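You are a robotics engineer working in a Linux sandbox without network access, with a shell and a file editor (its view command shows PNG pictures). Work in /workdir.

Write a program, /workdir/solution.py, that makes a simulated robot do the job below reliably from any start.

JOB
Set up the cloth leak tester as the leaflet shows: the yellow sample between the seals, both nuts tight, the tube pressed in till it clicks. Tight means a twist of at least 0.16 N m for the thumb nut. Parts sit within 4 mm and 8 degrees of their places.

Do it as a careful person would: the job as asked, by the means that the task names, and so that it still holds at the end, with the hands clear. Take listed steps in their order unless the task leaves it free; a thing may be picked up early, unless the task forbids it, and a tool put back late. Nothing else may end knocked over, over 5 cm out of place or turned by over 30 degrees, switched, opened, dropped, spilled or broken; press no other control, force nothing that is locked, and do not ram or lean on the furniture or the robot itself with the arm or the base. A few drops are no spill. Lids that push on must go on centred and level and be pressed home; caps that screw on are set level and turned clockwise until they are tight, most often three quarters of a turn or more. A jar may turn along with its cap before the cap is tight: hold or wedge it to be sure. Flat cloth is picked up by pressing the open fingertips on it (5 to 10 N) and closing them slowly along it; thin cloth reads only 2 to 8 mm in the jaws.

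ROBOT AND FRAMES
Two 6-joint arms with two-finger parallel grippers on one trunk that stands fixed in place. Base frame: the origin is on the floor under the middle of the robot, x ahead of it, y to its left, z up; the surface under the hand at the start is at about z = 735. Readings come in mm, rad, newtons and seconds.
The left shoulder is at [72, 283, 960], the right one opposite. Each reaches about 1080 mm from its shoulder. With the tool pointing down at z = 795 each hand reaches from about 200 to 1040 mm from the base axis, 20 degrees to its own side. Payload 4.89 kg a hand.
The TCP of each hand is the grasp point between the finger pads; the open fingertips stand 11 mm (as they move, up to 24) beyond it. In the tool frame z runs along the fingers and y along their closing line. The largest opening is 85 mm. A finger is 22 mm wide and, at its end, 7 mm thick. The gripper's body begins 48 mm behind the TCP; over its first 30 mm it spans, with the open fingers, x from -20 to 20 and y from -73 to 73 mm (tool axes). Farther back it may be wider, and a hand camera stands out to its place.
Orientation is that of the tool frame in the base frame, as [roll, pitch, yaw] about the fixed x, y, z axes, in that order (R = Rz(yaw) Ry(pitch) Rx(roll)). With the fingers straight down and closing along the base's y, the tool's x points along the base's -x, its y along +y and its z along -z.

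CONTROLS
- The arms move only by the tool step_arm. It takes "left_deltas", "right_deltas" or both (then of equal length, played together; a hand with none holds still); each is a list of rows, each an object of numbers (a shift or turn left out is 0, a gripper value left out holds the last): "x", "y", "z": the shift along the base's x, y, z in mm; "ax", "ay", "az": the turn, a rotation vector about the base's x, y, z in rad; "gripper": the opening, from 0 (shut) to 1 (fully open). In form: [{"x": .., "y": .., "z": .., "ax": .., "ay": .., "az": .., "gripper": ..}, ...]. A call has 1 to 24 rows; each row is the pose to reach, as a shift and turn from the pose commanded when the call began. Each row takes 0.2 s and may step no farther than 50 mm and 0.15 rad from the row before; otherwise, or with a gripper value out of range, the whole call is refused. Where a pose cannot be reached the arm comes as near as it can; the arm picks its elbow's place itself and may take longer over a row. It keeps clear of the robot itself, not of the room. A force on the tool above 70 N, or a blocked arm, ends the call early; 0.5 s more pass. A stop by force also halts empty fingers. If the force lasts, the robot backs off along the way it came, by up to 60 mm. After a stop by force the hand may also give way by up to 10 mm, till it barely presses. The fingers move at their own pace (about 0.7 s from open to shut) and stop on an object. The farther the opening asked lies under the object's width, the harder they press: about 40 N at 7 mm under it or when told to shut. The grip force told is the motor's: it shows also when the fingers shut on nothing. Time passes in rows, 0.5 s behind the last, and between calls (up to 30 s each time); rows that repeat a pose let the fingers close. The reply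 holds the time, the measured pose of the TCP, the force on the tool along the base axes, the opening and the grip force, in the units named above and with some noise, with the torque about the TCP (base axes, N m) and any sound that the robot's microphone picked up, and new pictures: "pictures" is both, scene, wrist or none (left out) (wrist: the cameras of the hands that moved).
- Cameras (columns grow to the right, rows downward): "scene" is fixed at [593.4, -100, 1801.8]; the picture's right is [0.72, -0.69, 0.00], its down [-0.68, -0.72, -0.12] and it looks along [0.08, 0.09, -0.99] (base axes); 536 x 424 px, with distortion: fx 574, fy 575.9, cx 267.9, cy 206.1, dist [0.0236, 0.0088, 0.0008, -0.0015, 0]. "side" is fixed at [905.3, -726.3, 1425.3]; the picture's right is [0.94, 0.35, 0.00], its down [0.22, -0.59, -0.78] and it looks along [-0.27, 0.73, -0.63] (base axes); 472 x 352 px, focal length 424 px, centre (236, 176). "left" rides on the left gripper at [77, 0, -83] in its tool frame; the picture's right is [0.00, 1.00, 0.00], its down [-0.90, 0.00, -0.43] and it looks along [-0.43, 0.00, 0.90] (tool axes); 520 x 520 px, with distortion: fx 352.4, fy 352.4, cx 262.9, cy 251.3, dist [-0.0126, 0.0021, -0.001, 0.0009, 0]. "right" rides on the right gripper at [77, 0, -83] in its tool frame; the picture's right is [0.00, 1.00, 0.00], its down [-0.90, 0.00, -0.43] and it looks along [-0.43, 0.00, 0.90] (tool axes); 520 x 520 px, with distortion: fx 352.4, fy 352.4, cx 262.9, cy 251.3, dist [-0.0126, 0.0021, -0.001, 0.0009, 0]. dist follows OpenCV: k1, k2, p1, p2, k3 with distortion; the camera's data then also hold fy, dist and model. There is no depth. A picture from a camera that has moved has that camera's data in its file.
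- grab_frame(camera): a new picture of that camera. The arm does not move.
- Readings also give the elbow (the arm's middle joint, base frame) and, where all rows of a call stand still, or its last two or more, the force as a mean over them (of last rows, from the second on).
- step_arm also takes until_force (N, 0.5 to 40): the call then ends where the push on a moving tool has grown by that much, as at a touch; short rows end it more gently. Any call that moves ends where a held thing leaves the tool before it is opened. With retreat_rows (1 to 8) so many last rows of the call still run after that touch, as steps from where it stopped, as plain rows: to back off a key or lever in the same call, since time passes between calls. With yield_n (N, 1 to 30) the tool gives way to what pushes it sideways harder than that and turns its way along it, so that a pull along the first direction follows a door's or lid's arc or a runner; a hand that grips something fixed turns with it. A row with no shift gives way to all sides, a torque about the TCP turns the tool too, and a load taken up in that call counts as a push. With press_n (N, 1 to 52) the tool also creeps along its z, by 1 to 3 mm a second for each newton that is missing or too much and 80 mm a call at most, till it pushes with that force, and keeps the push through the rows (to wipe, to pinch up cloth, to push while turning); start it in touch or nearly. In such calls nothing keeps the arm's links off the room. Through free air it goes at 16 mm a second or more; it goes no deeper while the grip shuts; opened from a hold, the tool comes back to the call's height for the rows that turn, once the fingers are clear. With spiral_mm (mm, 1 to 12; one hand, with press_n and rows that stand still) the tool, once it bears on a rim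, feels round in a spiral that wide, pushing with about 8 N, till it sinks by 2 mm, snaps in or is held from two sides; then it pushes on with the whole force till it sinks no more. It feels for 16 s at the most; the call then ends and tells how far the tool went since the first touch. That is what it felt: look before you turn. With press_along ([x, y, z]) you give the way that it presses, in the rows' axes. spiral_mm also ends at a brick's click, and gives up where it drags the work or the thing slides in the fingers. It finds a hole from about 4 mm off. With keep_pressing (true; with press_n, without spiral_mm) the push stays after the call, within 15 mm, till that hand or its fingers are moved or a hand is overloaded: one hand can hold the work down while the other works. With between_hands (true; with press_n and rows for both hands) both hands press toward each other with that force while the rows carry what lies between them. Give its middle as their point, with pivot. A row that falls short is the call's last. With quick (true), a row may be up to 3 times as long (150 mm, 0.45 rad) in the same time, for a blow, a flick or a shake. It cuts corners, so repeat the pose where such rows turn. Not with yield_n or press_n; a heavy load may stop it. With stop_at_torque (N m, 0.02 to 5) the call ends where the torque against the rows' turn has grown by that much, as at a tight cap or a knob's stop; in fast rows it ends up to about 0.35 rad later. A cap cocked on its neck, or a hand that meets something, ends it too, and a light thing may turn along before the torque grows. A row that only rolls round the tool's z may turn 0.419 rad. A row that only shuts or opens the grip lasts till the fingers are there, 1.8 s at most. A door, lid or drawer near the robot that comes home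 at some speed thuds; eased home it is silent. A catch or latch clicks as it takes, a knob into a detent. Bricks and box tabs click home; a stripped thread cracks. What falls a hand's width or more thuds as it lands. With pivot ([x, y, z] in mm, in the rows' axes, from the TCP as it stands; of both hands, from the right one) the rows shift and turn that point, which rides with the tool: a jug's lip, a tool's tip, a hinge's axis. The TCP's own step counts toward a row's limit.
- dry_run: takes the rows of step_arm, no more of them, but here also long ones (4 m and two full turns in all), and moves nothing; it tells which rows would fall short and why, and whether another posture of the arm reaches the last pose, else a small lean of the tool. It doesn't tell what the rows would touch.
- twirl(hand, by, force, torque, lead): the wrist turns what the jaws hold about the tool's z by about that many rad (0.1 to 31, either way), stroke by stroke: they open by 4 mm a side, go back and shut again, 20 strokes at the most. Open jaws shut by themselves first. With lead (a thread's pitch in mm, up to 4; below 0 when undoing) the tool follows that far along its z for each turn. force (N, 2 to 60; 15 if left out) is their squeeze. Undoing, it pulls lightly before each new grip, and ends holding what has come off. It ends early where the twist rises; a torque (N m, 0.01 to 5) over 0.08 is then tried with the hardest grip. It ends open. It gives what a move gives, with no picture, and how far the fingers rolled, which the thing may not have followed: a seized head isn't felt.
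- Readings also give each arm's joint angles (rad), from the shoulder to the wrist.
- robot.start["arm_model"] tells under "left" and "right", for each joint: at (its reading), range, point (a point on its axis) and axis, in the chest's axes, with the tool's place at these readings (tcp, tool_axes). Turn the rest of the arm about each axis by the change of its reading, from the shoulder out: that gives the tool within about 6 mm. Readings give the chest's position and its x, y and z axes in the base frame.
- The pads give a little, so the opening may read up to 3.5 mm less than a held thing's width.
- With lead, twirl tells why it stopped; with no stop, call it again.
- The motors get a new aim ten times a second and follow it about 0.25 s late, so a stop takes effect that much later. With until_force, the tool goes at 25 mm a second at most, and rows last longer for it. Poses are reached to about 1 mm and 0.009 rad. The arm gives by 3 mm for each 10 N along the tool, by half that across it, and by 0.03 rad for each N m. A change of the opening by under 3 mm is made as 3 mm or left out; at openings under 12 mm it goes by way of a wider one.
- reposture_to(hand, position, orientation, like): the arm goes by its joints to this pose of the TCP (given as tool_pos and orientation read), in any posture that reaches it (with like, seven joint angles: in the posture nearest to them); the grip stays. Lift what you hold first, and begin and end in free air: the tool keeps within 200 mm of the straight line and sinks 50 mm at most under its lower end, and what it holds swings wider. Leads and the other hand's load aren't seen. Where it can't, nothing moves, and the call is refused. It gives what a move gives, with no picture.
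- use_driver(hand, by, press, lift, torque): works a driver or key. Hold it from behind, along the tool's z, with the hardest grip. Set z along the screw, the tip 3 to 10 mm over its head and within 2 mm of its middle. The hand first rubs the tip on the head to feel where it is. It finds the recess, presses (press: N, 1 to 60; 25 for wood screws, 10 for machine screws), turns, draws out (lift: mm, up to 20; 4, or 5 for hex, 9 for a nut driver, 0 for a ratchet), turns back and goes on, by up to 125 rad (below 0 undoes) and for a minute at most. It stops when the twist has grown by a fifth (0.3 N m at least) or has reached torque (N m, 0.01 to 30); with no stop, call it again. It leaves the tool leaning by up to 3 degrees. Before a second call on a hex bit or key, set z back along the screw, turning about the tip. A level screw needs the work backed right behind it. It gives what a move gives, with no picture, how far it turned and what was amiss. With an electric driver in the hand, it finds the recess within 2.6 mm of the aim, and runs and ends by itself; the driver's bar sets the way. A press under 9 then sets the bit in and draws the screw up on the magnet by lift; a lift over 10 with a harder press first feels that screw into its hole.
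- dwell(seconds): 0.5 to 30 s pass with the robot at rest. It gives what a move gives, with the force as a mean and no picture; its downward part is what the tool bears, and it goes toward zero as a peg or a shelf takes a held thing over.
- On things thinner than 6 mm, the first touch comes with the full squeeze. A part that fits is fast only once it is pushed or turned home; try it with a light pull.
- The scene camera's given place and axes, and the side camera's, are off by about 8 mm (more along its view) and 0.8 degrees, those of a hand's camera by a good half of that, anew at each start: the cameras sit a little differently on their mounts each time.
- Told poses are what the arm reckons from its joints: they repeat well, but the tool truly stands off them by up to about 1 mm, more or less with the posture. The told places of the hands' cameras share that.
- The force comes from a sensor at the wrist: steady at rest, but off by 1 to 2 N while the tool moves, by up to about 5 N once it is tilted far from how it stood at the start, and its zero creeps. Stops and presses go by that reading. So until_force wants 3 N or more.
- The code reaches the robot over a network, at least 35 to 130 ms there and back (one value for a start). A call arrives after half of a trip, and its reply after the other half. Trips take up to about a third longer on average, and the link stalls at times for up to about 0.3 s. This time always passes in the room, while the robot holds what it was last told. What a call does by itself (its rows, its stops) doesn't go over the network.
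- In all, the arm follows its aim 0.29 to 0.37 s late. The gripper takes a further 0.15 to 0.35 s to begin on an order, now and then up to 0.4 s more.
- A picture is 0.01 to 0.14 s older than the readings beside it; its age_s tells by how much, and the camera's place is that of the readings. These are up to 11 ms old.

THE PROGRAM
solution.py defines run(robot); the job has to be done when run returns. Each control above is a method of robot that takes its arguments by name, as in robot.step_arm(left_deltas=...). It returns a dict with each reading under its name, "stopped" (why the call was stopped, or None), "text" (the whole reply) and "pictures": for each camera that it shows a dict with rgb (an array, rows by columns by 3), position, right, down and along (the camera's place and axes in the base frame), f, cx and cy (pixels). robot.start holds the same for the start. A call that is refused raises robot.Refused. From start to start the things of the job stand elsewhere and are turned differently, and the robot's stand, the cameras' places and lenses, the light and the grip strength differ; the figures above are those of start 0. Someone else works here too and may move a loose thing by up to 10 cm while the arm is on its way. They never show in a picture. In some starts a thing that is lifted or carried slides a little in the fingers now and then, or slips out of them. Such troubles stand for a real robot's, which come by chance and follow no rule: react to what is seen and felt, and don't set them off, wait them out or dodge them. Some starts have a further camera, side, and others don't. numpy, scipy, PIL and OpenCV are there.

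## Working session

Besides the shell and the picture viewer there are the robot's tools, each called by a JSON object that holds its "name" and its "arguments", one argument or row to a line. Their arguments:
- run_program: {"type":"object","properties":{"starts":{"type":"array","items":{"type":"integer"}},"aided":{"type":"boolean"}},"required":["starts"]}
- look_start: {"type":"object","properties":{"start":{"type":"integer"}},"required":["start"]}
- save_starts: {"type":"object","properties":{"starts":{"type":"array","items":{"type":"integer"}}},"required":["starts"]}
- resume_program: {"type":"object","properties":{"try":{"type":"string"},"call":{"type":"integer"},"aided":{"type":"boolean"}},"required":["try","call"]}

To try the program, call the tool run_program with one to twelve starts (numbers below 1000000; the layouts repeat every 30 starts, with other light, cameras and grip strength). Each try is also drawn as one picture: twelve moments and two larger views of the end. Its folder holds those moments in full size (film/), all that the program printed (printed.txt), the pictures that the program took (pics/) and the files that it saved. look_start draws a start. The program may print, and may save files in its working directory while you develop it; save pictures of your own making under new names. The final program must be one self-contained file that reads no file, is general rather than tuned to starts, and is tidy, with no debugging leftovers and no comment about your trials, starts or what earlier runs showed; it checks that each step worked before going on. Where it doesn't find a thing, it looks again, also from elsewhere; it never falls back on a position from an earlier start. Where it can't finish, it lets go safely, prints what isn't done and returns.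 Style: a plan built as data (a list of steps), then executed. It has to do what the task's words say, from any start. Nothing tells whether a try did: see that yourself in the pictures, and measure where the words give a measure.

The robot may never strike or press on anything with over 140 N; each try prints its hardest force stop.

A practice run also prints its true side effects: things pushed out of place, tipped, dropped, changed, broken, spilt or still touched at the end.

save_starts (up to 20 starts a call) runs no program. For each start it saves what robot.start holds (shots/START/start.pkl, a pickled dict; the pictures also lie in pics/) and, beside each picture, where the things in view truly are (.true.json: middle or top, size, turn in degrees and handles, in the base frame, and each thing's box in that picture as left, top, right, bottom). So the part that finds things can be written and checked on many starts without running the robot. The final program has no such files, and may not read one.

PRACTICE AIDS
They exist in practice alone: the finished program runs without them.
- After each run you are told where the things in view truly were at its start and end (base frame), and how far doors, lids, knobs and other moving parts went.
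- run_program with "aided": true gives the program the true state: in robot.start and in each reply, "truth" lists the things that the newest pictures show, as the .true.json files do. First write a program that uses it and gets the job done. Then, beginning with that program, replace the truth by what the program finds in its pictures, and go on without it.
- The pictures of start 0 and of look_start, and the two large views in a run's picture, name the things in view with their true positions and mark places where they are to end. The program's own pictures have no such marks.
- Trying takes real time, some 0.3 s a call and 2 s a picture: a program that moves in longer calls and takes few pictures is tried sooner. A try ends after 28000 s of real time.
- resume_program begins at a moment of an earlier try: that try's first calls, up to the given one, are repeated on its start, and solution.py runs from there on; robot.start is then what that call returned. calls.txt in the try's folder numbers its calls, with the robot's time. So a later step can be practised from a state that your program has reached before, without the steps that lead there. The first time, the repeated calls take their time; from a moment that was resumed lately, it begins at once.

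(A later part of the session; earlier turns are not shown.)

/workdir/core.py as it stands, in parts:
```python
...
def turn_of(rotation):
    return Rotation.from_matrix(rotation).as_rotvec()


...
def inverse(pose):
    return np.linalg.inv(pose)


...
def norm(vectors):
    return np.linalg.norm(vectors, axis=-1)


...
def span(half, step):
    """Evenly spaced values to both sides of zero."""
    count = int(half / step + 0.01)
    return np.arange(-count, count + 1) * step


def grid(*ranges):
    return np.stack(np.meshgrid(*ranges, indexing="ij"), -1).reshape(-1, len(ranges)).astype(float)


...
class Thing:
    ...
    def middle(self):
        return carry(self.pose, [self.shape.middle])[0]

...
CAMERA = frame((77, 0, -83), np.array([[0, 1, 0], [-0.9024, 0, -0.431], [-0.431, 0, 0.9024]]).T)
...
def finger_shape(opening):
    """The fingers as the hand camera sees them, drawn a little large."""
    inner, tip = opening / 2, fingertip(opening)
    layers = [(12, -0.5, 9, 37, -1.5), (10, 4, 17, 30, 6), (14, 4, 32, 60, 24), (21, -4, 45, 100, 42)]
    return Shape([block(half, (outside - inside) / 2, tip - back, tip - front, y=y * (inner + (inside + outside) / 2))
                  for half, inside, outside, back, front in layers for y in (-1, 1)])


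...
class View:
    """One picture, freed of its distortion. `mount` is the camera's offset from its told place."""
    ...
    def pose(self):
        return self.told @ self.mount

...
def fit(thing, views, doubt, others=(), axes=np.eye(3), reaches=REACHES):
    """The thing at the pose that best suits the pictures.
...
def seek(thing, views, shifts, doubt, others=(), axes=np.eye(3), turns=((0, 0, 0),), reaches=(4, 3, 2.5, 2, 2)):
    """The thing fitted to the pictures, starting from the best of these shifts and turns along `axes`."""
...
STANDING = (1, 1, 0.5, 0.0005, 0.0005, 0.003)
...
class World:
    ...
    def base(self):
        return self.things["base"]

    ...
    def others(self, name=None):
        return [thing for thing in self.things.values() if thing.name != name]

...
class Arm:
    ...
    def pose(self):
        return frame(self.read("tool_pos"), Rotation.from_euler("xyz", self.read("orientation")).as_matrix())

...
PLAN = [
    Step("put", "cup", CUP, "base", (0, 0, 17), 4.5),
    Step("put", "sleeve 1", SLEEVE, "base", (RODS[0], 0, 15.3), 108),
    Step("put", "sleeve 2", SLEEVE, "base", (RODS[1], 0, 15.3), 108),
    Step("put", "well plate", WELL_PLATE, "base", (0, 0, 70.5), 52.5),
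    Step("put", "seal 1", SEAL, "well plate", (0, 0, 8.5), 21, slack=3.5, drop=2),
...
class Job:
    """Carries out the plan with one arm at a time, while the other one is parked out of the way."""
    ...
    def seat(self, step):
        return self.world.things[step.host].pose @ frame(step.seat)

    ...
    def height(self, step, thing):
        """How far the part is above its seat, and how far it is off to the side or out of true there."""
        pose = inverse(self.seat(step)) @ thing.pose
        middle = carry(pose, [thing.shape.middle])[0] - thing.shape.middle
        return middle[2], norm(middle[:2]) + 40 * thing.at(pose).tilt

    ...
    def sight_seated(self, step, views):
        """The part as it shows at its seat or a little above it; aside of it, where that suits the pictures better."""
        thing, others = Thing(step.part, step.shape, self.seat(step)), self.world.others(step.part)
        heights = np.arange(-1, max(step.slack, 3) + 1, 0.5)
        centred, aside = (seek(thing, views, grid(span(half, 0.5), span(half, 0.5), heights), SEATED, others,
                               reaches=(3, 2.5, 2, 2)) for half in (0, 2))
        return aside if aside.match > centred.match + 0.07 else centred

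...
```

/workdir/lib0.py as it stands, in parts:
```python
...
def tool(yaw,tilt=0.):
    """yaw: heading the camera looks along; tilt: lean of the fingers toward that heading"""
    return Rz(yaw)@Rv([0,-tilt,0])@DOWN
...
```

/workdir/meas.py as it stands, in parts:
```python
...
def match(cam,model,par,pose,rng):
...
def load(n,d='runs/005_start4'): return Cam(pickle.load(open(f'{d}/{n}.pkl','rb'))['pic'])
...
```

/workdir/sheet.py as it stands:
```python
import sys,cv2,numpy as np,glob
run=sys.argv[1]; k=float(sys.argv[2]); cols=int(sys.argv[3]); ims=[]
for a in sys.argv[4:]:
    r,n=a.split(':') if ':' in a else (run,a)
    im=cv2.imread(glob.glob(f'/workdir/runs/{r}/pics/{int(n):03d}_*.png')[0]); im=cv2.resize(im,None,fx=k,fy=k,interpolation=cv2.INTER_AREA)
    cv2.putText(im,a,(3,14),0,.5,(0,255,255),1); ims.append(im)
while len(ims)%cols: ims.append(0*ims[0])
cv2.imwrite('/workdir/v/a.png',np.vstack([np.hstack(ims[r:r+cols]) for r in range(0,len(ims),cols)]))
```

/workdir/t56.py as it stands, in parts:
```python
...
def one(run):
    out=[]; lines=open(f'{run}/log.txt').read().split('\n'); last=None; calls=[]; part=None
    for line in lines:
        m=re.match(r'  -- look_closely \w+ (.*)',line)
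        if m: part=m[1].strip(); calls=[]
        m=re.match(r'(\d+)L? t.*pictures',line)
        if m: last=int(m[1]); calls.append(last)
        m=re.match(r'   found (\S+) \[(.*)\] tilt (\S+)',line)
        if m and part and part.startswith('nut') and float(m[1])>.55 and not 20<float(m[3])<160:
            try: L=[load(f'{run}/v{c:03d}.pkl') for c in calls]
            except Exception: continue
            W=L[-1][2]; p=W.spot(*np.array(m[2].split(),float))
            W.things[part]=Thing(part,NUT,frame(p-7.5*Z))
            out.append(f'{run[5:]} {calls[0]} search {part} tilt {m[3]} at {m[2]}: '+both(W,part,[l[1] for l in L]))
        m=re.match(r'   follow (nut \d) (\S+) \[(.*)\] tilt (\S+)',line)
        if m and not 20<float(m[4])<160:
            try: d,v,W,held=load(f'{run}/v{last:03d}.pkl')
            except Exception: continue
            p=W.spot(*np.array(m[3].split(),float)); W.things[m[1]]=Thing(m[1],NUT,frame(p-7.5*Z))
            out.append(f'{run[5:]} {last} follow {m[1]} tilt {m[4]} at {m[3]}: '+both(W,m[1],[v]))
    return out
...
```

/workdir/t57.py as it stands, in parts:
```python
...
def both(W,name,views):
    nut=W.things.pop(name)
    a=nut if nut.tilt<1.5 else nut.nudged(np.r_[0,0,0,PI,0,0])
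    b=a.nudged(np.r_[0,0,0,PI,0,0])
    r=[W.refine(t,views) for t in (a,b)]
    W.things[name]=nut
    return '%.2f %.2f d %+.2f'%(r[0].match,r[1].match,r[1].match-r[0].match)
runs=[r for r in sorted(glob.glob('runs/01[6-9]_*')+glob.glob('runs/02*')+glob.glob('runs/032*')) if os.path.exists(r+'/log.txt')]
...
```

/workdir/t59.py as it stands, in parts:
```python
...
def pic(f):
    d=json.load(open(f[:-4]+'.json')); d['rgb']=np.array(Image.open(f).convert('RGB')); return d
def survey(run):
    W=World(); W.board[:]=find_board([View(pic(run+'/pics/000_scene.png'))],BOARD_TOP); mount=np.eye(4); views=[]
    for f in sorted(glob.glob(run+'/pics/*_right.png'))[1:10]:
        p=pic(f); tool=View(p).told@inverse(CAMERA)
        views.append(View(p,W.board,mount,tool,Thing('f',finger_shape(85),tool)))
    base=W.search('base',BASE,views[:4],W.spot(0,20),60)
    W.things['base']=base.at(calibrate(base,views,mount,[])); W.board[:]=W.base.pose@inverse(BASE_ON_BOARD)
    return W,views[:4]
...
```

View /workdir/v/a.png

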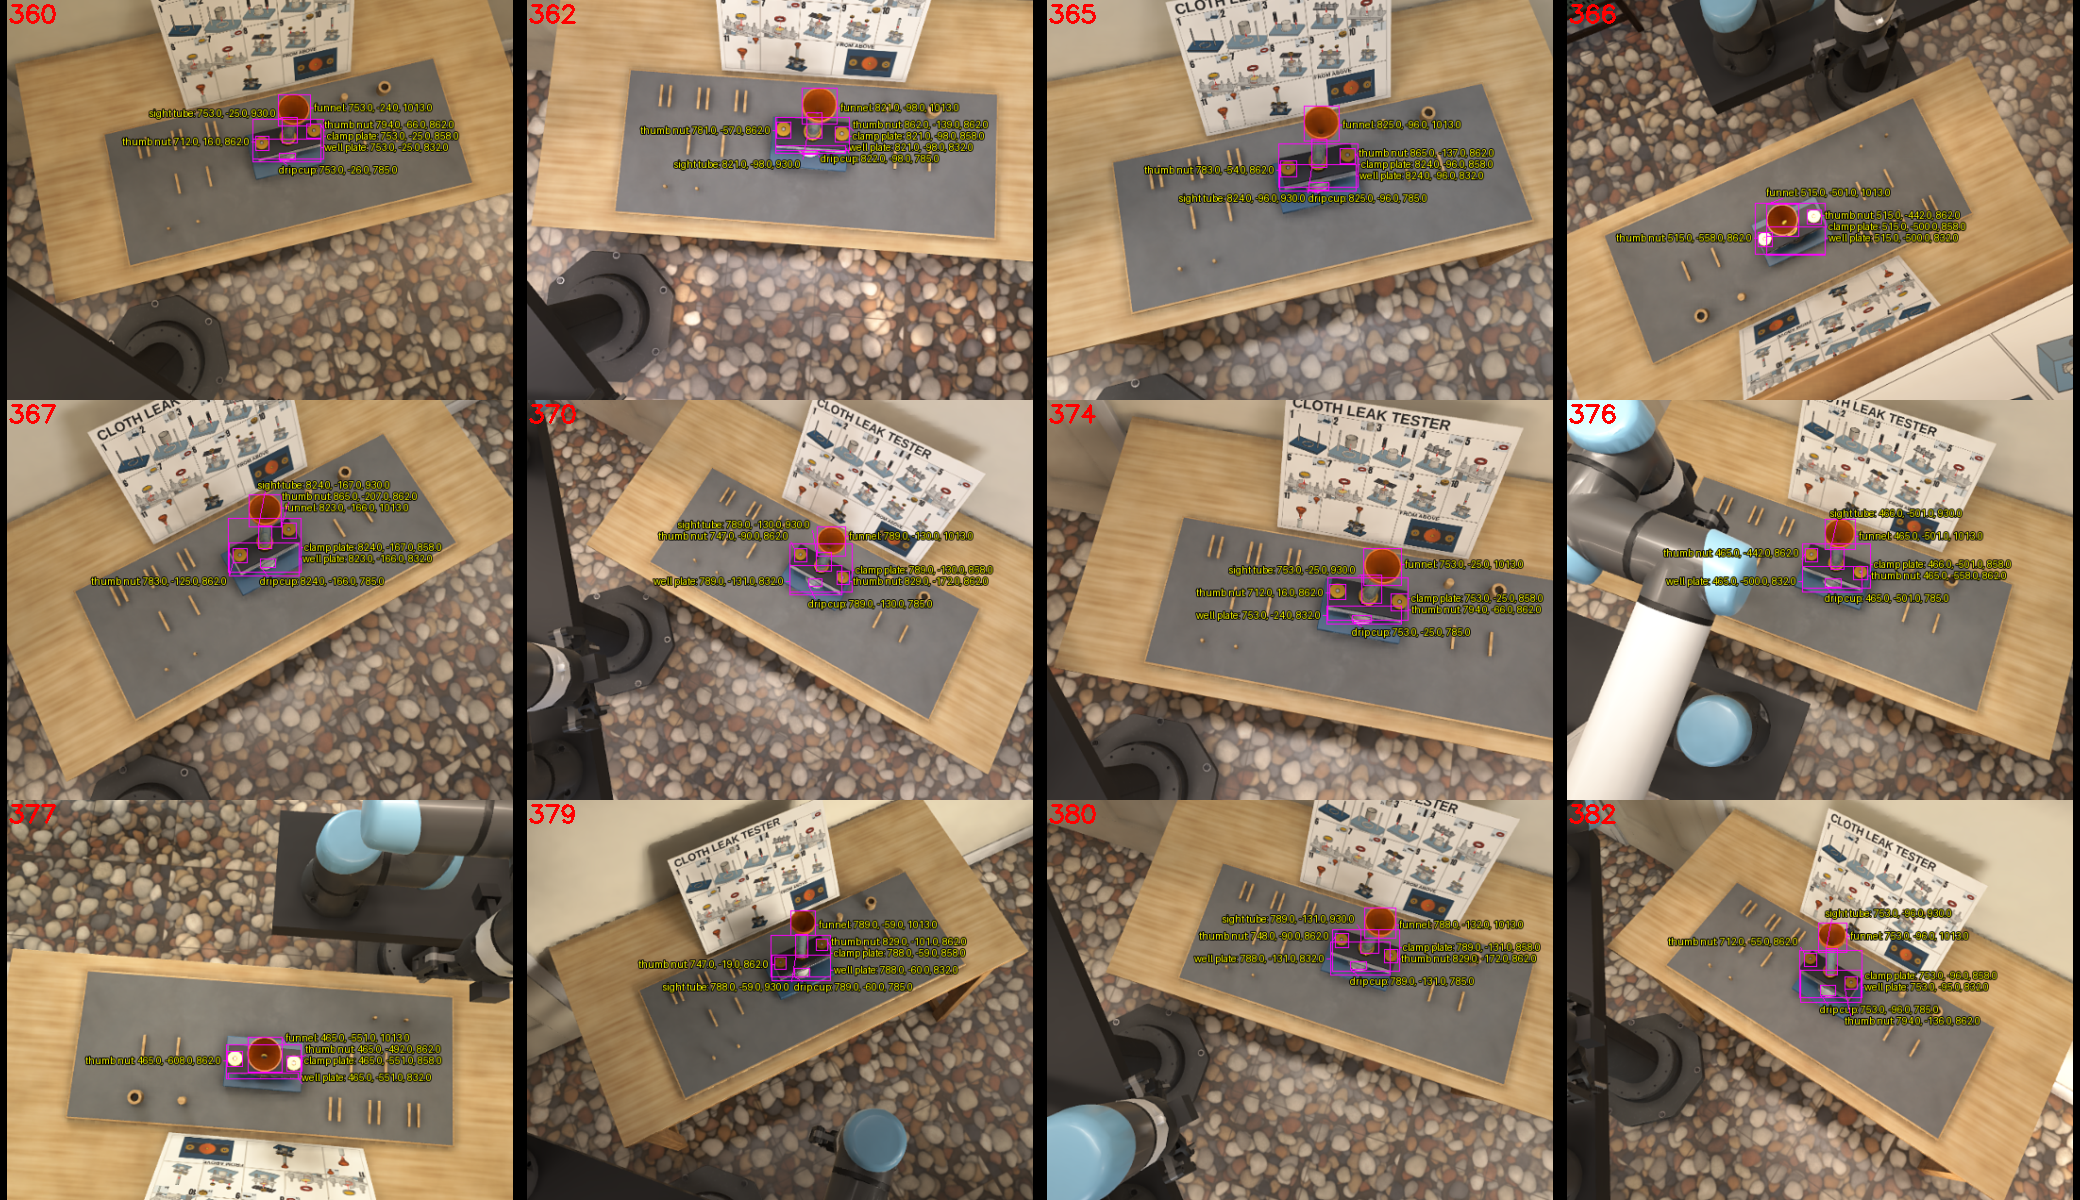

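```bash
cd /workdir && export OMP_NUM_THREADS=1 && python3 - <<'EOF'
import json,glob,os,subprocess
d=json.load(open('shots/2/pics/000_scene.true.json')); d=d if isinstance(d,list) else d.get('things',d)
print([t for t in d if 'base' in t['name']])
n=[str(int(os.path.basename(f)[:3])) for f in sorted(glob.glob('runs/038_start362/pics/*_right.png'))]
m=[str(int(os.path.basename(f)[:3])) for f in sorted(glob.glob('runs/038_start370/pics/*_right.png'))]
print(n,len(n))
subprocess.run(['python3','sheet.py','038_start362','0.42','8',*n[9:49],*['038_start370:'+a for a in m[-16:]]])
EOF
```

```text
[{'name': 'tester base', 'centre': [824.0, -95.0, 807.0], 'size': [170.0, 110.0, 123.0], 'yaw': -45.0, 'tilt': 0, 'foot_top_z': [746.0, 869.0], 'box': [257, 133, 344, 195]}]
['0', '6', '8', '11', '13', '16', '18', '21', '24', '27', '30', '33', '38', '41', '44', '49', '53', '55', '61', '64', '67', '70', '74', '76', '81', '85', '88', '91', '93', '97', '101', '103', '111', '114', '116', '119', '123', '125', '129', '132', '136', '139', '141', '144', '148', '151', '154', '158', '162', '172', '174', '178', '180', '182', '186', '190', '192', '198', '200', '203', '207', '210', '212', '218', '220', '222', '226', '230', '232', '237', '240', '243', '246', '249', '251', '258', '260', '262', '266', '269', '271', '277', '279', '283', '287', '290', '293', '295', '297', '300', '303', '305', '310', '312', '316', '320', '323', '326', '328', '331', '333', '335', '337', '340', '343', '345', '350', '352', '358', '360', '362', '366', '370', '373', '379'] 115
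```

View /workdir/v/a.png

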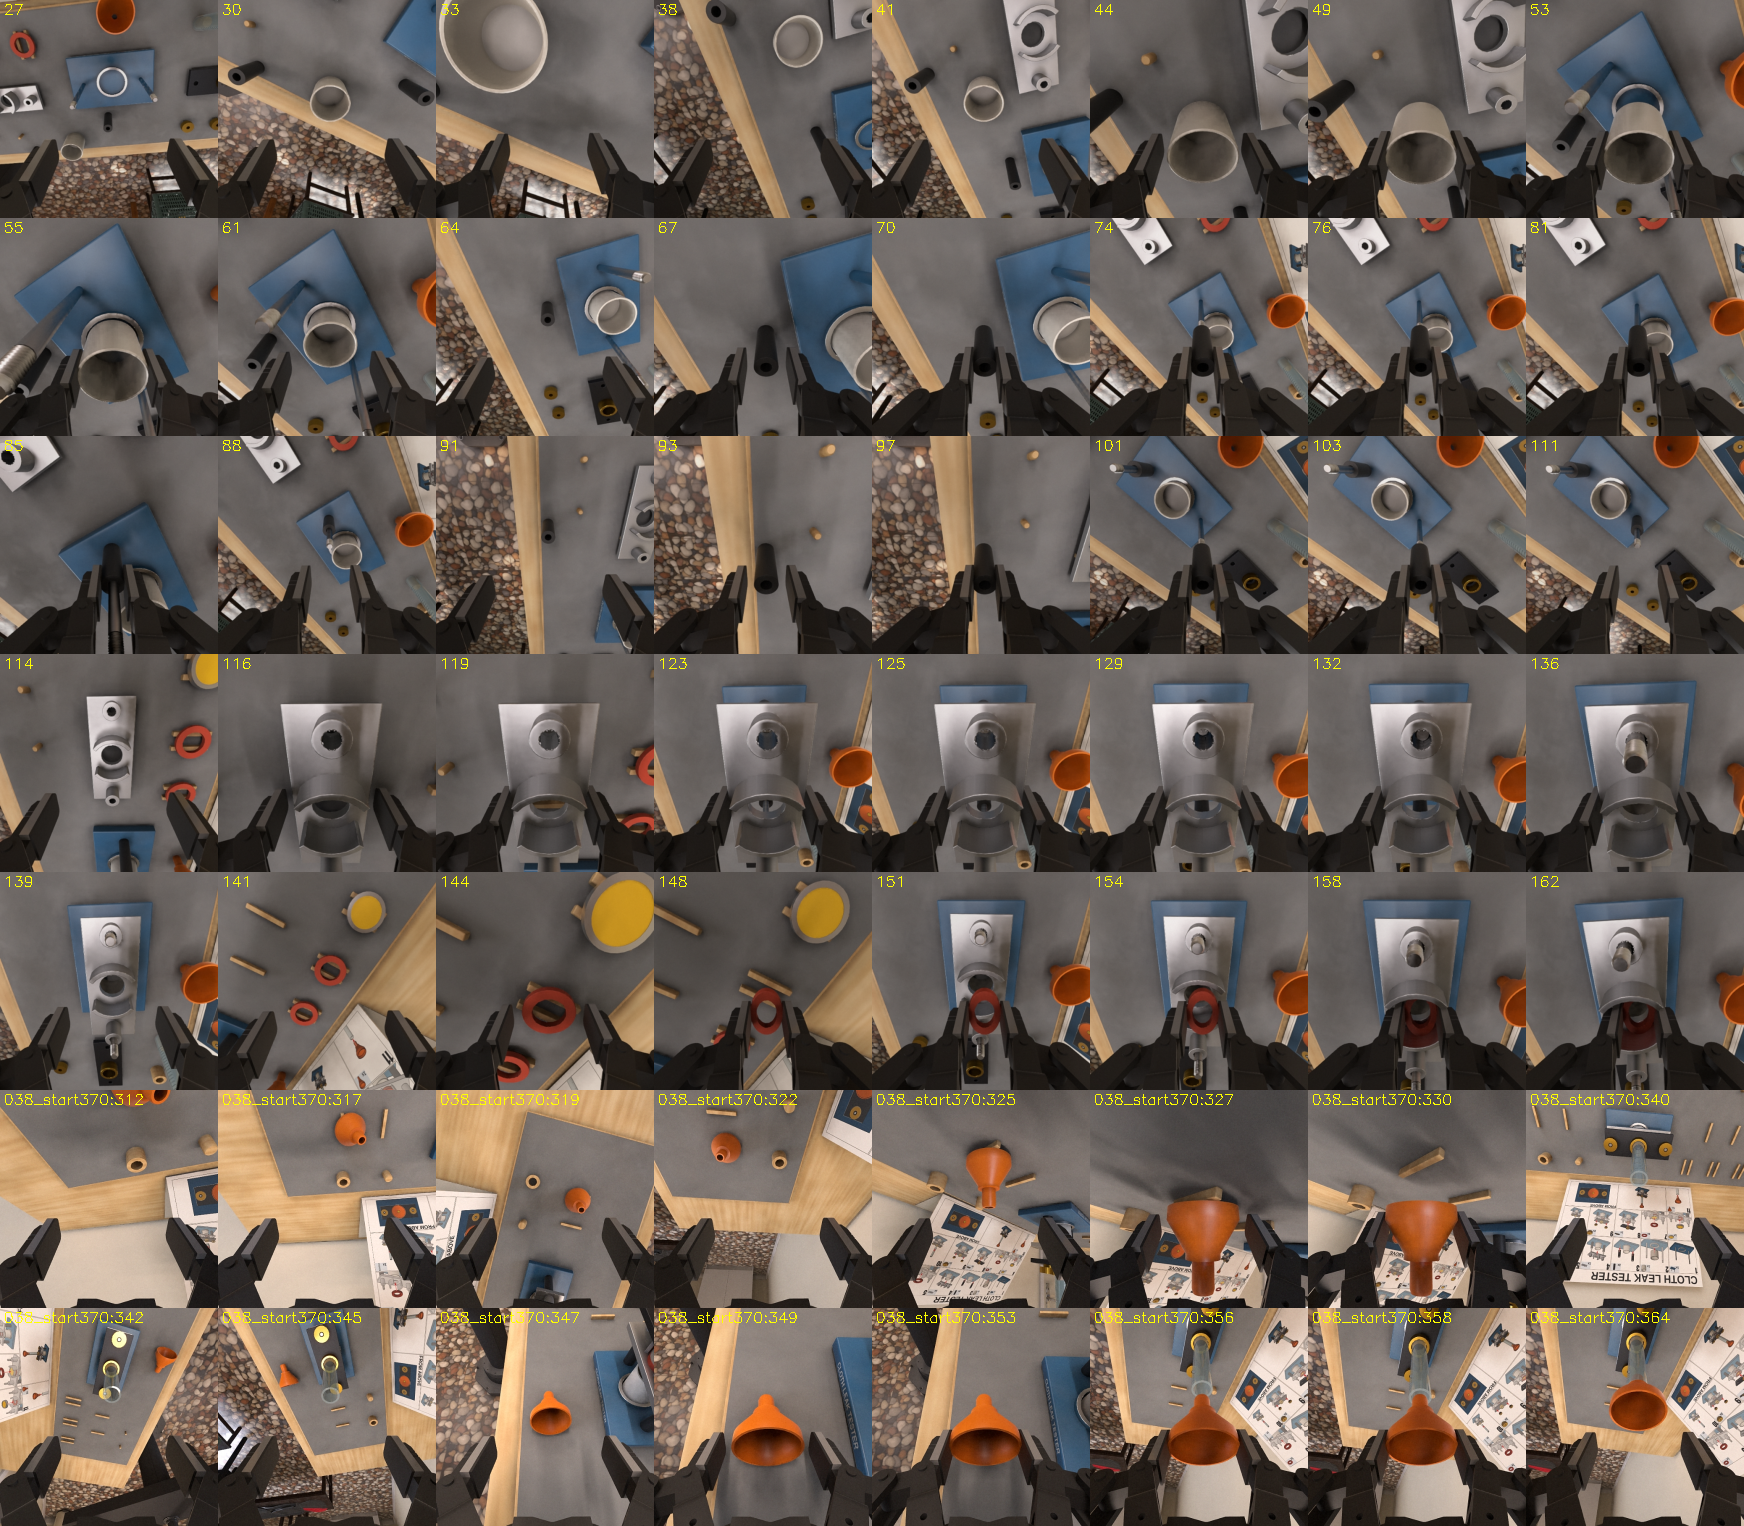

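```bash
cd /workdir && export OMP_NUM_THREADS=1 && cat > t61.py <<'EOF'
import sys,os; run=sys.argv[1]; sys.argv=['x','core']
from t59 import *
W,views=survey(run); mount=views[0].mount; base=W.base; first=base.pose.copy(); out=[]
for f in sorted(glob.glob(run+'/pics/*_right.png'))[10:]:
    p=pic(f); tool=View(p).told@inverse(CAMERA)
    if norm(tool[:2,3]-base.middle[:2])>80: continue
    v=View(p,W.board,mount,tool,Thing('f',finger_shape(30),tool))
    t=seek(base,[v],grid(span(6,.5),span(6,.5),[0]),STANDING)
    out.append('%s:%s%.2f'%(os.path.basename(f)[:3],(inverse(first)@t.pose)[:2,3],t.match))
print(' '.join(out))
EOF
python3 t61.py runs/038_start362; python3 sheet.py 038_start362 0.6 5 151 154 158 162 172 174 178 180 182 186; sed -n 115,160p runs/038_start362/calls.txt | tr '\n' ';'
```

```text
115 321.3 s step_arm;116 323.0 s step_arm;117 326.9 s step_arm;118 328.4 s step_arm;119 329.3 s step_arm;120 333.0 s step_arm;121 336.9 s step_arm;122 337.8 s step_arm;123 340.3 s step_arm;124 341.2 s step_arm;125 343.0 s step_arm;126 346.3 s step_arm;127 348.4 s step_arm;128 349.3 s step_arm;129 368.3 s step_arm;130 369.6 s step_arm;131 371.4 s step_arm;132 373.6 s step_arm;133 375.4 s step_arm;134 379.8 s step_arm;135 384.6 s step_arm;136 388.7 s step_arm;137 390.4 s step_arm;138 392.5 s step_arm;139 396.9 s step_arm;140 397.9 s step_arm;141 402.5 s step_arm;142 403.4 s step_arm;143 407.7 s step_arm;144 411.6 s step_arm;145 412.6 s step_arm;146 415.5 s step_arm;147 416.4 s step_arm;148 422.0 s step_arm;149 422.9 s step_arm;150 424.6 s step_arm;151 427.1 s step_arm;152 428.7 s step_arm;153 429.6 s step_arm;154 431.6 s step_arm;155 435.5 s step_arm;156 436.4 s step_arm;157 438.9 s step_arm;158 439.9 s step_arm;159 441.6 s step_arm;160 444.9 s step_arm;Traceback (most recent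 call last):
  File "/workdir/t61.py", line 3, in <module>
    W,views=survey(run); mount=views[0].mount; base=W.base; first=base.pose.copy(); out=[]
            ~~~~~~^^^^^
  File "/workdir/t59.py", line 10, in survey
    W=World(); W.board[:]=find_board([View(pic(run+'/pics/000_scene.png'))],BOARD_TOP); mount=np.eye(4); views=[]
                                               ~~~^~~~~~~~~~~~~~~~~~~~~~
TypeError: unsupported operand type(s) for +: 'function' and 'str'
```

View /workdir/v/a.png

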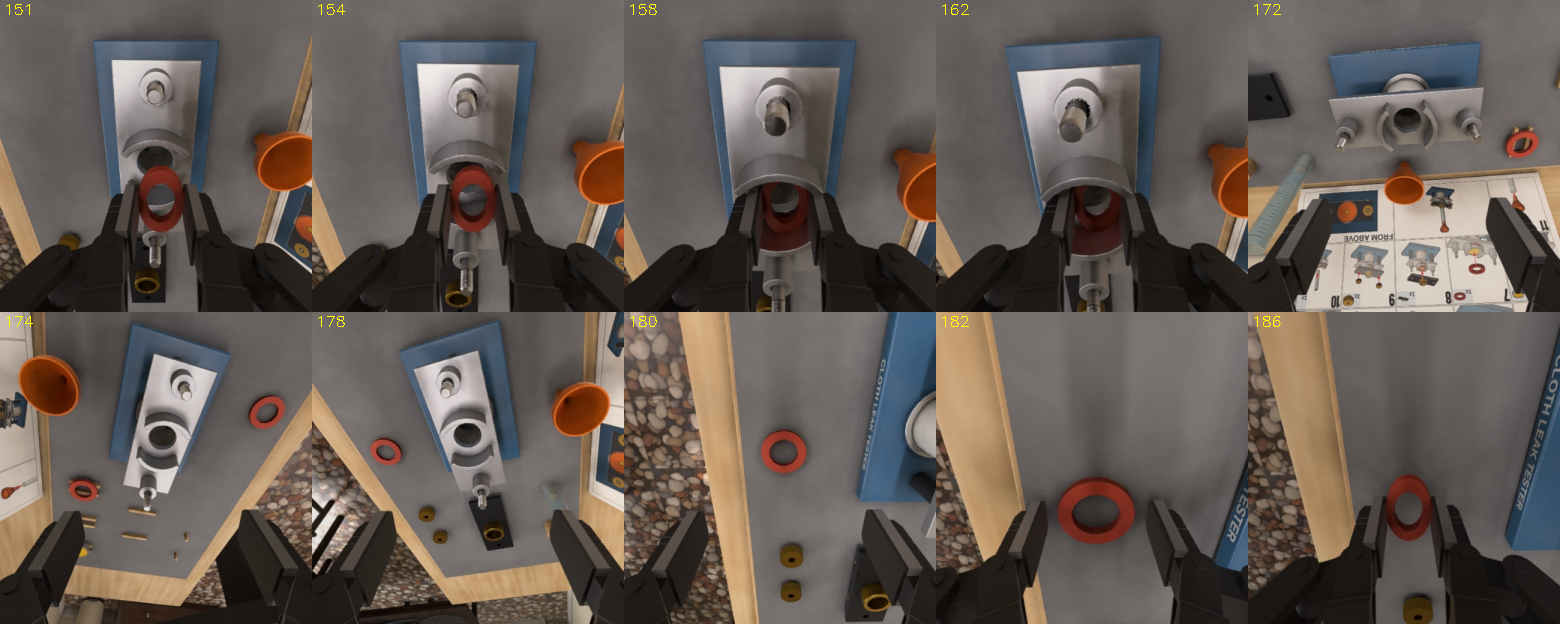

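```bash
cd /workdir && export OMP_NUM_THREADS=1 && cat > t61.py <<'EOF'
import sys,os; folder=sys.argv[1]; sys.argv=['x','core']
from t59 import *
W,views=survey(folder); mount=views[0].mount; base=W.base; first=base.pose.copy(); out=[]
for f in sorted(glob.glob(folder+'/pics/*_right.png'))[10:]:
    p=pic(f); tool=View(p).told@inverse(CAMERA)
    if norm(tool[:2,3]-base.middle[:2])>80: continue
    v=View(p,W.board,mount,tool,Thing('f',finger_shape(30),tool))
    t=seek(base,[v],grid(span(6,.5),span(6,.5),[0]),(2,2,.5,.0005,.0005,.03),turns=grid([0],[0],span(.06,.02)))
    d=inverse(first)@t.pose; h=inverse(first)@tool
    out.append('%s: base %s %.1fdeg m%.2f  hand %s'%(os.path.basename(f)[:3],d[:2,3],np.degrees(turn_of(d[:3,:3])[2]),t.match,h[:3,3]))
print('\n'.join(out[:42]))
EOF
python3 t61.py runs/038_start362; grep -n "seal 1" -A22 runs/032_start276/log.txt | head -50 | cut -c1-190
```

```text
053: base [0.4 0.1] -0.1deg m0.64  hand [  0.3   0.  101.8]
055: base [ 0.2 -0.1] -0.2deg m0.69  hand [-0.7  0.  69.5]
061: base [-0.1 -0.3] -0.1deg m0.65  hand [ -0.   -0.  101.1]
074: base [0.1 0.2] 0.2deg m0.52  hand [-57.9   0.2 198.6]
076: base [0.4 0. ] 0.2deg m0.54  hand [-57.7  -0.4 191.7]
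081: base [ 0.7 -0.2] 0.1deg m0.55  hand [-57.6  -0.5 174. ]
085: base [ 0.8 -0.5] -0.1deg m0.51  hand [-58.1  -0.9  81. ]
088: base [ 0.5 -0.4] -0.1deg m0.56  hand [-57.6  -0.4 198.3]
101: base [ 0.4 -0.2] 0.0deg m0.58  hand [ 58.9  -0.9 198.4]
103: base [-0.1 -0.3] 0.1deg m0.57  hand [ 58.8  -0.8 191.2]
111: base [0.1 0. ] 0.0deg m0.49  hand [ 59.1   0.1 198.9]
123: base [ 4.4 -3.6] 3.4deg m0.08  hand [  0.4   0.3 149. ]
125: base [-0.7 -5.1] -3.4deg m0.09  hand [ -0.5  -0.3 142.1]
129: base [ 0.8 -4.4] 1.1deg m0.11  hand [  0.6   0.1 125.9]
132: base [ 0.9 -1.8] 0.0deg m0.14  hand [  0.2  -0.9 117.4]
136: base [0.7 2.5] -0.2deg m0.18  hand [-0.2 -3.9 85. ]
139: base [ 1.2 -3.8] -0.8deg m0.33  hand [ -0.1  -3.8 146.9]
151: base [ 1.1 -3.9] -0.5deg m0.30  hand [  1.4  -0.3 143.8]
154: base [ 1.1 -3.7] -0.4deg m0.28  hand [  0.4   0.1 125.8]
158: base [ 1.8 -1. ] -3.4deg m0.14  hand [  0.5  -0.1 106.2]
162: base [ 0.5 -3.5] -0.1deg m0.23  hand [ -0.2   1.  103.8]
172: base [-0.3 -3.4] 0.0deg m0.28  hand [ -1.1  -9.9 206.1]
174: base [-1.1 -3.9] -1.0deg m0.24  hand [ 10.3   2.1 206.1]
178: base [ 1.  -3.9] -0.4deg m0.31  hand [ -8.3   2.6 205.8]
190: base [ 1.3 -3.9] -0.8deg m0.32  hand [  1.2  -3.7 146.3]
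192: base [ 1.2 -2.7] -0.1deg m0.26  hand [  1.2  -4.3 128.1]
198: base [ 1.1 -3.7] -0.9deg m0.32  hand [  1.2  -4.3 145.5]
210: base [ 1.5 -3.9] -0.8deg m0.30  hand [  0.6  -4.7 148.5]
212: base [ 0.5 -3.3] -0.0deg m0.21  hand [  0.3  -3.2 126. ]
218: base [ 1.3 -3.5] -0.8deg m0.35  hand [  0.1  -4.1 148.2]
230: base [ 1.2 -3.2] -0.5deg m0.29  hand [  1.2  -3.9 159.3]
232: base [ 0.9 -2.9] -0.1deg m0.28  hand [  1.5  -3.2 126.3]
237: base [ 1.2 -3.7] -0.9deg m0.33  hand [  1.6  -4.1 158.9]
249: base [0.3 0.2] -3.4deg m0.02  hand [ -2.2  -4.  157.8]
251: base [0.6 0.4] -2.6deg m0.04  hand [ -2.1  -3.9 143.1]
258: base [-3.8  3.6] -0.7deg m0.11  hand [ -2.3  -4.3 157.6]
269: base [-1.9 -2.8] 1.1deg m0.10  hand [-56.4  -3.7 175.4]
271: base [-0.8 -7.4] -3.4deg m0.09  hand [-56.5  -3.8 153.2]
277: base [ 0.4 -5.7] -1.1deg m0.11  hand [-56.7  -4.1 184.2]
279: base [-2.  -3.2] -3.6deg m0.08  hand [-57.1  -5.  167.2]
283: base [ 0.5 -3.2] -0.2deg m0.22  hand [-57.9  -3.4 141.1]
287: base [ 0.6 -2.6] -0.9deg m0.21  hand [-58.   -2.  137.1]
24:board [ 494.8  -499.95  745.4 ] mount [-2.63  2.56 -3.97] base:0.00 well plate:0.82 clamp plate:0.87 funnel:0.79 cup:0.84 tube:0.74 sleeve 1:0.89 sleeve 2:0.89 hoop:0.81 nut 1:0.86 nut 2:
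25-===== carry_out put cup
26-22 t89 w395 17r  g85 d [ 46.5 402.1 -86.5] err [ 0.5 -0.1 -0.6] z 882.2 F [-0.3 -0.3  1.2] w 85.3 0.1  
27-23 t90 w397 1r {'pictures': 'wrist'}  d [0. 0. 0.] err [ 0.  -0.1  0.3] z 882.5 F [-0.4 -0.4  1.2] w 85.3 0.2  
28-   follow cup 0.86 [-405.4   70.3   23.3] tilt 0
29-24 t96 w404 23r {'until_force': 8} g64 d [ -0.3   0.3 -91.2] err [-0.6 -0.3  0.4] z 791.7 F [-0.4 -1.1  1. ] w 64.5 0.1  
30-25 t97 w409 1r {'pictures': 'wrist'}  d [0. 0. 0.] err [-0.1 -0.1 -0.1] z 791.6 F [-0.3 -0.8  1.1] w 64.5 0.0  
31-   fit[pick_up] cup 0.88 tool d [-0.09  0.05 -0.16] deg [ 0.  -0.3  0. ]
32-   fit[pick_up] cup 0.88 tool d [-0.09  0.05 -0.16] deg [ 0.  -0.3  0. ]
33-26 t98 w412 4r   d [ 0.7  0.4 -0.2] err [ 0.4 -0.   0.1] z 791.5 F [-0.5 -0.2  0.2] w 64.5 0.0  
34-27 t100 w418 3r  g46 d [0. 0. 0.] err [0.  0.1 0.2] z 791.7 F [-0.3  0.   0.2] w 49.1 19.6  
35-28 t102 w423 4r   d [ 0.  0. 32.] err [ 0.   0.  -0.1] z 823.6 F [-1.3 -0.1  0.7] w 49.1 19.0  
36-29 t103 w426 1r {'pictures': 'wrist'}  d [0. 0. 0.] err [-0.1 -0.1 -0.2] z 823.4 F [-1.1 -0.1  0.8] w 49.1 18.8  
37-   load cup 0.82 d [-0.2   0.01  0.16] deg [-0.  -0.4 -0. ]
38-30 t108 w438 19r   d [  16.5 -221.9  142.9] err [-0.2  0.1 -0.3] z 966.0 F [-0.8  0.6  0.5] w 49.1 18.9  
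39-31 t112 w444 18r   d [ -67.7 -183.5 -118.3] err [0.5 0.  0.3] z 848.0 F [-1.1 -0.3  0.9] w 49.1 19.3  
40-32 t113 w446 1r {'pictures': 'wrist'}  d [0. 0. 0.] err [0.  0.  0.1] z 848.1 F [-0.8 -0.8  1.1] w 49.1 19.2  
41-   load cup 0.84 d [ 0.02 -0.01 -0.07] deg [-0.  0. -0.]
42-   fit[sight_host] base 0.81 tool d [ 0.27  0.02 -0.48] deg [ 0. -0. -0.]
43-33 t116 w450 12r   d [ -0.3   0.2 -32.5] err [-0.5 -0.2  0.2] z 815.8 F [-0.9  0.1  0.5] w 49.1 19.4  
44-34 t117 w452 1r {'pictures': 'wrist'}  d [0. 0. 0.] err [0.1 0.  0.1] z 815.9 F [-0.9  0.2  0.6] w 49.1 19.4  
45-   load cup 0.79 d [ 0.04 -0.01 -0.07] deg [-0. -0. -0.]
46-   fit[sight_host] base 0.84 tool d [ 0.07  0.1  -0.33] deg [0. 0. 0.]
--
222:===== carry_out put seal 1
223-131 t449 w973 10r  g85 d [ 84.2 160.1 -24.8] err [-1.1  0.5 -0. ] z 870.6 F [ 0.3 -0.5  1.1] w 85.3 0.0  
224-132 t450 w975 1r {'pictures': 'wrist'}  d [0. 0. 0.] err [ 0.1 -0.1  0.3] z 870.9 F [ 0.1 -0.5  0.8] w 85.3 0.1  
225:   follow seal 1 0.78 [-160.3  104.5   11.2] tilt 0
226-133 t456 w980 23r {'until_force': 8} g58 d [  1.   -0.5 -92.4] err [ 0.4 -0.3  0.2] z 778.7 F [-1.1 -0.4  0.9] w 58.3 0.0  
227-134 t457 w981 1r {'pictures': 'wrist'}  d [0. 0. 0.] err [0. 0. 0.] z 778.7 F [-1.2 -0.5  0.7] w 58.3 0.1  
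228:   fit[pick_up] seal 1 0.85 tool d [ 0.05 -0.29  0.08] deg [-0. -0.  0.]
229:   fit[pick_up] seal 1 0.85 tool d [ 0.05 -0.29  0.08] deg [-0. -0.  0.]
230-135 t459 w982 4r   d [-0.2  0.4 -1.4] err [ 0.3 -0.5 -0.5] z 776.8 F [-0.7 -0.4  0.8] w 58.3 0.1  
231-136 t461 w988 3r  g23 d [0. 0. 0.] err [-0.2  0.1  0.8] z 777.6 F [-1.  -1.3  2.8] w 25.9 13.0  
232-137 t463 w991 4r   d [ 0.  0. 32.] err [-0.3  0.  -0.2] z 809.4 F [-1.5 -0.6  0.2] w 25.9 12.7  
233-138 t464 w993 1r {'pictures': 'wrist'}  d [0. 0. 0.] err [0.1 0.  0. ] z 809.4 F [-1.3 -0.5  0.5] w 25.9 13.1  
234:   load seal 1 0.22 d [0.47 0.05 0.11] deg [0.  0.1 0. ]
235-139 t466 w997 9r   d [   4.6 -100.6    9.4] err [ 0.3  0.6 -0.6] z 818.2 F [-0.5 -0.8  0.1] w 25.9 13.1  
236-140 t470 w1001 14r   d [-90.3 -60.6  72.2] err [ 0.2 -0.4  0.1] z 890.5 F [-1.2 -0.3  0.3] w 25.9 12.9  
237-141 t471 w1003 1r {'pictures': 'wrist'}  d [0. 0. 0.] err [0.  0.1 0.2] z 890.7 F [-1.1 -0.1  0.8] w 25.9 13.4  
238:   load seal 1 0.22 d [-0.01 -0.01  0.06] deg [-0.  0.  0.]
239-   fit[sight_host] base 0.67 tool d [-0.29 -0.38  0.1 ] deg [ 0.  -0.   0.1]
240-   fit[sight_host] well plate 0.73 tool d [-0.33  0.03  0.07] deg [ 0. -0. -0.]
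241-142 t474 w1006 8r   d [  0.2   0.9 -18.4] err [-0.1  0.1  0.5] z 872.8 F [-0.4 -1.5  1.5] w 25.9 13.1  
242-143 t475 w1008 1r {'pictures': 'wrist'}  d [0. 0. 0.] err [ 0.  -0.1  0. ] z 872.8 F [-0.1 -1.5  1.5] w 25.9 12.8  
243:   load seal 1 0.23 d [-0.02 -0.    0.  ] deg [0. 0. 0.]
244-   fit[sight_host] base 0.74 tool d [-0.15 -0.13  0.16] deg [-0.  0.  0.]
245-   fit[sight_host] well plate 0.75 tool d [-0.29  0.03 -0.05] deg [-0.  -0.  -0.1]
246-144 t478 w1013 13r {'until_force': 6}  d [  0.    0.  -15.6] err [-0.2  0.  -0.3] z 856.9 F [ 0.2 -1.1  0.6] w 25.9 13.0  
247-145 t481 w1019 13r {'until_force': 6}  d [  0.2   0.  -15.3] err [-0.4  0.1  7.1] z 848.7 F [-1.4 -1.3  2.2] w 24.8 19.7 STOP row 11: force 
```

```bash
cd /workdir && export OMP_NUM_THREADS=1 && cat > t62.py <<'EOF'
import sys,os; sys.argv=['x','core']
from t59 import *
folder='runs/038_start362'
W,views=survey(folder); mount=views[0].mount
job=Job.__new__(Job); job.world=W; job.seated={}
for s in PLAN[:4]:
    W.things[s.part]=Thing(s.part,s.shape,job.seat(s)); job.seated[s.part]=(s,0)
first=W.base.pose.copy()
def view(n,opening):
    p=pic(f'{folder}/pics/{n:03d}_right.png'); tool=View(p).told@inverse(CAMERA)
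    return View(p,W.board,mount,tool,Thing('f',finger_shape(opening),tool))
for n,op in ((139,70),(151,25),(154,25)):
    v=view(n,op); others=W.others('base')
    a=fit(W.base,[v],STANDING,others,reaches=(3,2.5,2,2))
    b=seek(W.base,[v],grid(span(6,.5),span(6,.5),[0]),STANDING,others)
    print(n,['%.2f %s'%(t.match,(inverse(first)@t.pose)[:2,3]) for t in (a,b)])
t=job.sight_seated(PLAN[3],[view(139,70)]); print(t.match,job.height(PLAN[3],t))
EOF
python3 t62.py; echo; cat runs/029_*/log.txt runs/032_*/log.txt runs/026_*/log.txt | grep "fit\[sight_host\] base" | awk '{print $3}' | python3 -c "
import sys,numpy as np
a=np.array([float(x) for x in sys.stdin]); print(len(a),np.percentile(a,[1,5,10,25,50,75]))"
cat runs/029_*/log.txt runs/032_*/log.txt runs/026_*/log.txt | grep "   seated" | python3 -c "
import sys,re,numpy as np,collections
D=collections.defaultdict(list)
for l in sys.stdin:
    m=re.match(r'   seated (\w+).* (\S+) \[\s*(\S+)\s+(\S+)\s*\]',l); D[m[1]].append((float(m[2]),float(m[4])))
for k,v in D.items(): v=np.array(v); print(k,len(v),'match',np.percentile(v[:,0],[2,50]).round(2),'offset',np.percentile(v[:,1],[50,90,98,100]).round(1))"
```

```text
139 ['0.24 [ 0.5 -0.1]', '0.62 [ 1.  -3.6]']
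151 ['0.23 [0.1 0.1]', '0.62 [ 1.1 -3.6]']
154 ['0.25 [ 0.4 -0.3]', '0.62 [ 1.2 -3.6]']
0.5559764544166081 (np.float64(0.14138116918079646), np.float64(2.996421207766141))

920 [0.    0.34  0.469 0.62  0.73  0.78 ]
cup 20 match [0.75 0.82] offset [0.6 0.7 1.2 1.2]
sleeve 42 match [0.58 0.78] offset [0.3 0.7 0.8 0.9]
well 18 match [0.79 0.83] offset [0.5 0.7 1.1 1.2]
seal 35 match [0.71 0.81] offset [0.5 0.8 0.9 0.9]
hoop 18 match [0.75 0.76] offset [0.3 0.5 0.6 0.6]
clamp 17 match [0.73 0.81] offset [0.5 1.1 1.4 1.5]
nut 296 match [0.24 0.66] offset [0.4 0.8 2.8 3. ]
tube 28 match [0.64 0.74] offset [0.3 0.5 1.3 1.9]
funnel 14 match [0.73 0.82] offset [1.  2.4 2.6 2.6]
```

```bash
cd /workdir && export OMP_NUM_THREADS=1 && cat > t63.py <<'EOF'
import re,glob
from ov import *
np.set_printoptions(suppress=True,precision=1)
n=0; rows=[]
for folder in sorted(glob.glob('runs/02[0-9]_*')+glob.glob('runs/03[0-6]_*')):
    if not os.path.exists(folder+'/log.txt'): continue
    for line in open(folder+'/log.txt'):
        m=re.match(r'===== carry_out (\w+) (.*)',line)
        if m: action,part=m[1],m[2].strip()
        m=re.match(r'(\d+)L? t.*pictures',line)
        if m: last=int(m[1])
        m=re.match(r'   fit\[sight_host\] base (\S+)',line)
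        if m and float(m[1])<=.5:
            try: d,v,W,held=load(f'{folder}/v{last:03d}.pkl')
            except Exception: continue
            if not held and part not in W.things: continue
            others=[o for o in W.others('base') if o.name!=part]+[held or W.things[part]]
            a=fit(W.base,[v],STANDING,others,reaches=(3,2.5,2,2))
            b=seek(W.base,[v],grid(span(6,.5),span(6,.5),[0]),STANDING,others)
            s=(inverse(W.base.pose)@b.pose)[:2,3]; rows.append((a.match,b.match,norm(s)))
            if b.match>.45 and norm(s)>.9: print(folder[5:],last,action,part,'%.2f %.2f'%(a.match,b.match),s,flush=True)
rows=np.array(rows); print(len(rows),'taken',(rows[:,1]>.58).sum(),'far',((rows[:,1]>.58)&(rows[:,2]>.9)).sum())
EOF
timeout 570 python3 t63.py
```

```text
020_start145 314 put nut 2 0.50 0.46 [-2.7 -0.6]
021_start153 214 put clamp plate 0.47 0.49 [1. 7.]
021_start153 216 put clamp plate 0.49 0.51 [ 1.  -5.7]
021_start153 226 put clamp plate 0.49 0.54 [ 1.  -0.7]
021_start153 255 tighten nut 1 0.50 0.67 [-1.6  0.8]
021_start153 371 put funnel 0.50 0.48 [-0.  -3.2]
021_start168 194 put nut 1 0.43 0.49 [ 0.7 -3. ]
026_start254 194 put clamp plate 0.19 0.58 [1.1 0.2]
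026_start254 281 tighten nut 2 0.44 0.48 [0.2 3.4]
026_start254 284 tighten nut 2 0.50 0.52 [0.7 3.3]
032_start273 316 put nut 2 0.48 0.68 [-1.4 -2. ]
032_start274 88 put well plate 0.42 0.69 [1.7 0.1]
032_start274 90 put well plate 0.45 0.69 [ 1.4 -0. ]
032_start274 251 put nut 2 0.45 0.60 [ 2.3 -1.4]
032_start274 258 put nut 2 0.40 0.58 [-4.4 -1.4]
032_start276 122 put well plate 0.47 0.59 [0.2 4.3]
032_start277 119 put well plate 0.21 0.50 [1.2 6.4]
032_start277 121 put well plate 0.39 0.52 [1.1 4.9]
032_start277 322 tighten nut 1 0.26 0.78 [ 3.8 -1.6]
032_start277 325 tighten nut 1 0.28 0.61 [3.9 3.1]
032_start277 328 tighten nut 1 0.31 0.78 [ 3.4 -0.7]
032_start277 330 tighten nut 1 0.38 0.78 [ 3.2 -0.8]
032_start277 343 put nut 2 0.25 0.58 [2.3 1.2]
032_start277 354 tighten nut 2 0.27 0.46 [ 2.3 -0.3]
032_start277 357 tighten nut 2 0.28 0.66 [ 2.2 -1.6]
032_start277 360 tighten nut 2 0.29 0.71 [2.3 0. ]
032_start277 363 tighten nut 2 0.47 0.68 [2.1 0.7]
032_start277 365 tighten nut 2 0.39 0.69 [2.1 0.9]
032_start277 367 tighten nut 1 0.42 0.76 [ 3.9 -0.8]
032_start277 370 tighten nut 1 0.37 0.74 [ 3.6 -0.9]
032_start277 372 tighten nut 1 0.36 0.73 [ 3.6 -0.4]
032_start277 444 put funnel 0.47 0.55 [2.7 0.3]
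032_start280 316 put tube 0.48 0.52 [-3.7 -1.4]
032_start280 353 put funnel 0.50 0.54 [-0.7  1.3]
032_start282 87 put well plate 0.38 0.54 [ 0.7 -7.8]
032_start283 247 put clamp plate 0.47 0.61 [0.2 6.8]
032_start285 151 put sleeve 2 0.44 0.48 [-1.   0.9]
032_start288 89 put well plate 0.46 0.52 [ 0.2 -7.2]
032_start288 261 put nut 2 0.47 0.65 [-0.1 -1.7]
032_start288 317 put tube 0.38 0.60 [-0.2 -2.4]
032_start288 319 put tube 0.46 0.62 [-0.4 -2.3]
032_start288 334 put tube 0.43 0.60 [ 0.3 -2.2]
032_start288 339 put tube 0.47 0.62 [-0.7 -2.2]
032_start295 401 tighten nut 2 0.49 0.52 [-0.6  0.9]
032_start295 425 put tube 0.48 0.54 [-0.1 -1.1]
033_start275 40 put nut 1 0.48 0.68 [-1.1 -1.2]
033_start275 42 put nut 1 0.49 0.69 [-1.2 -1.1]
181 taken 27 far 27
```

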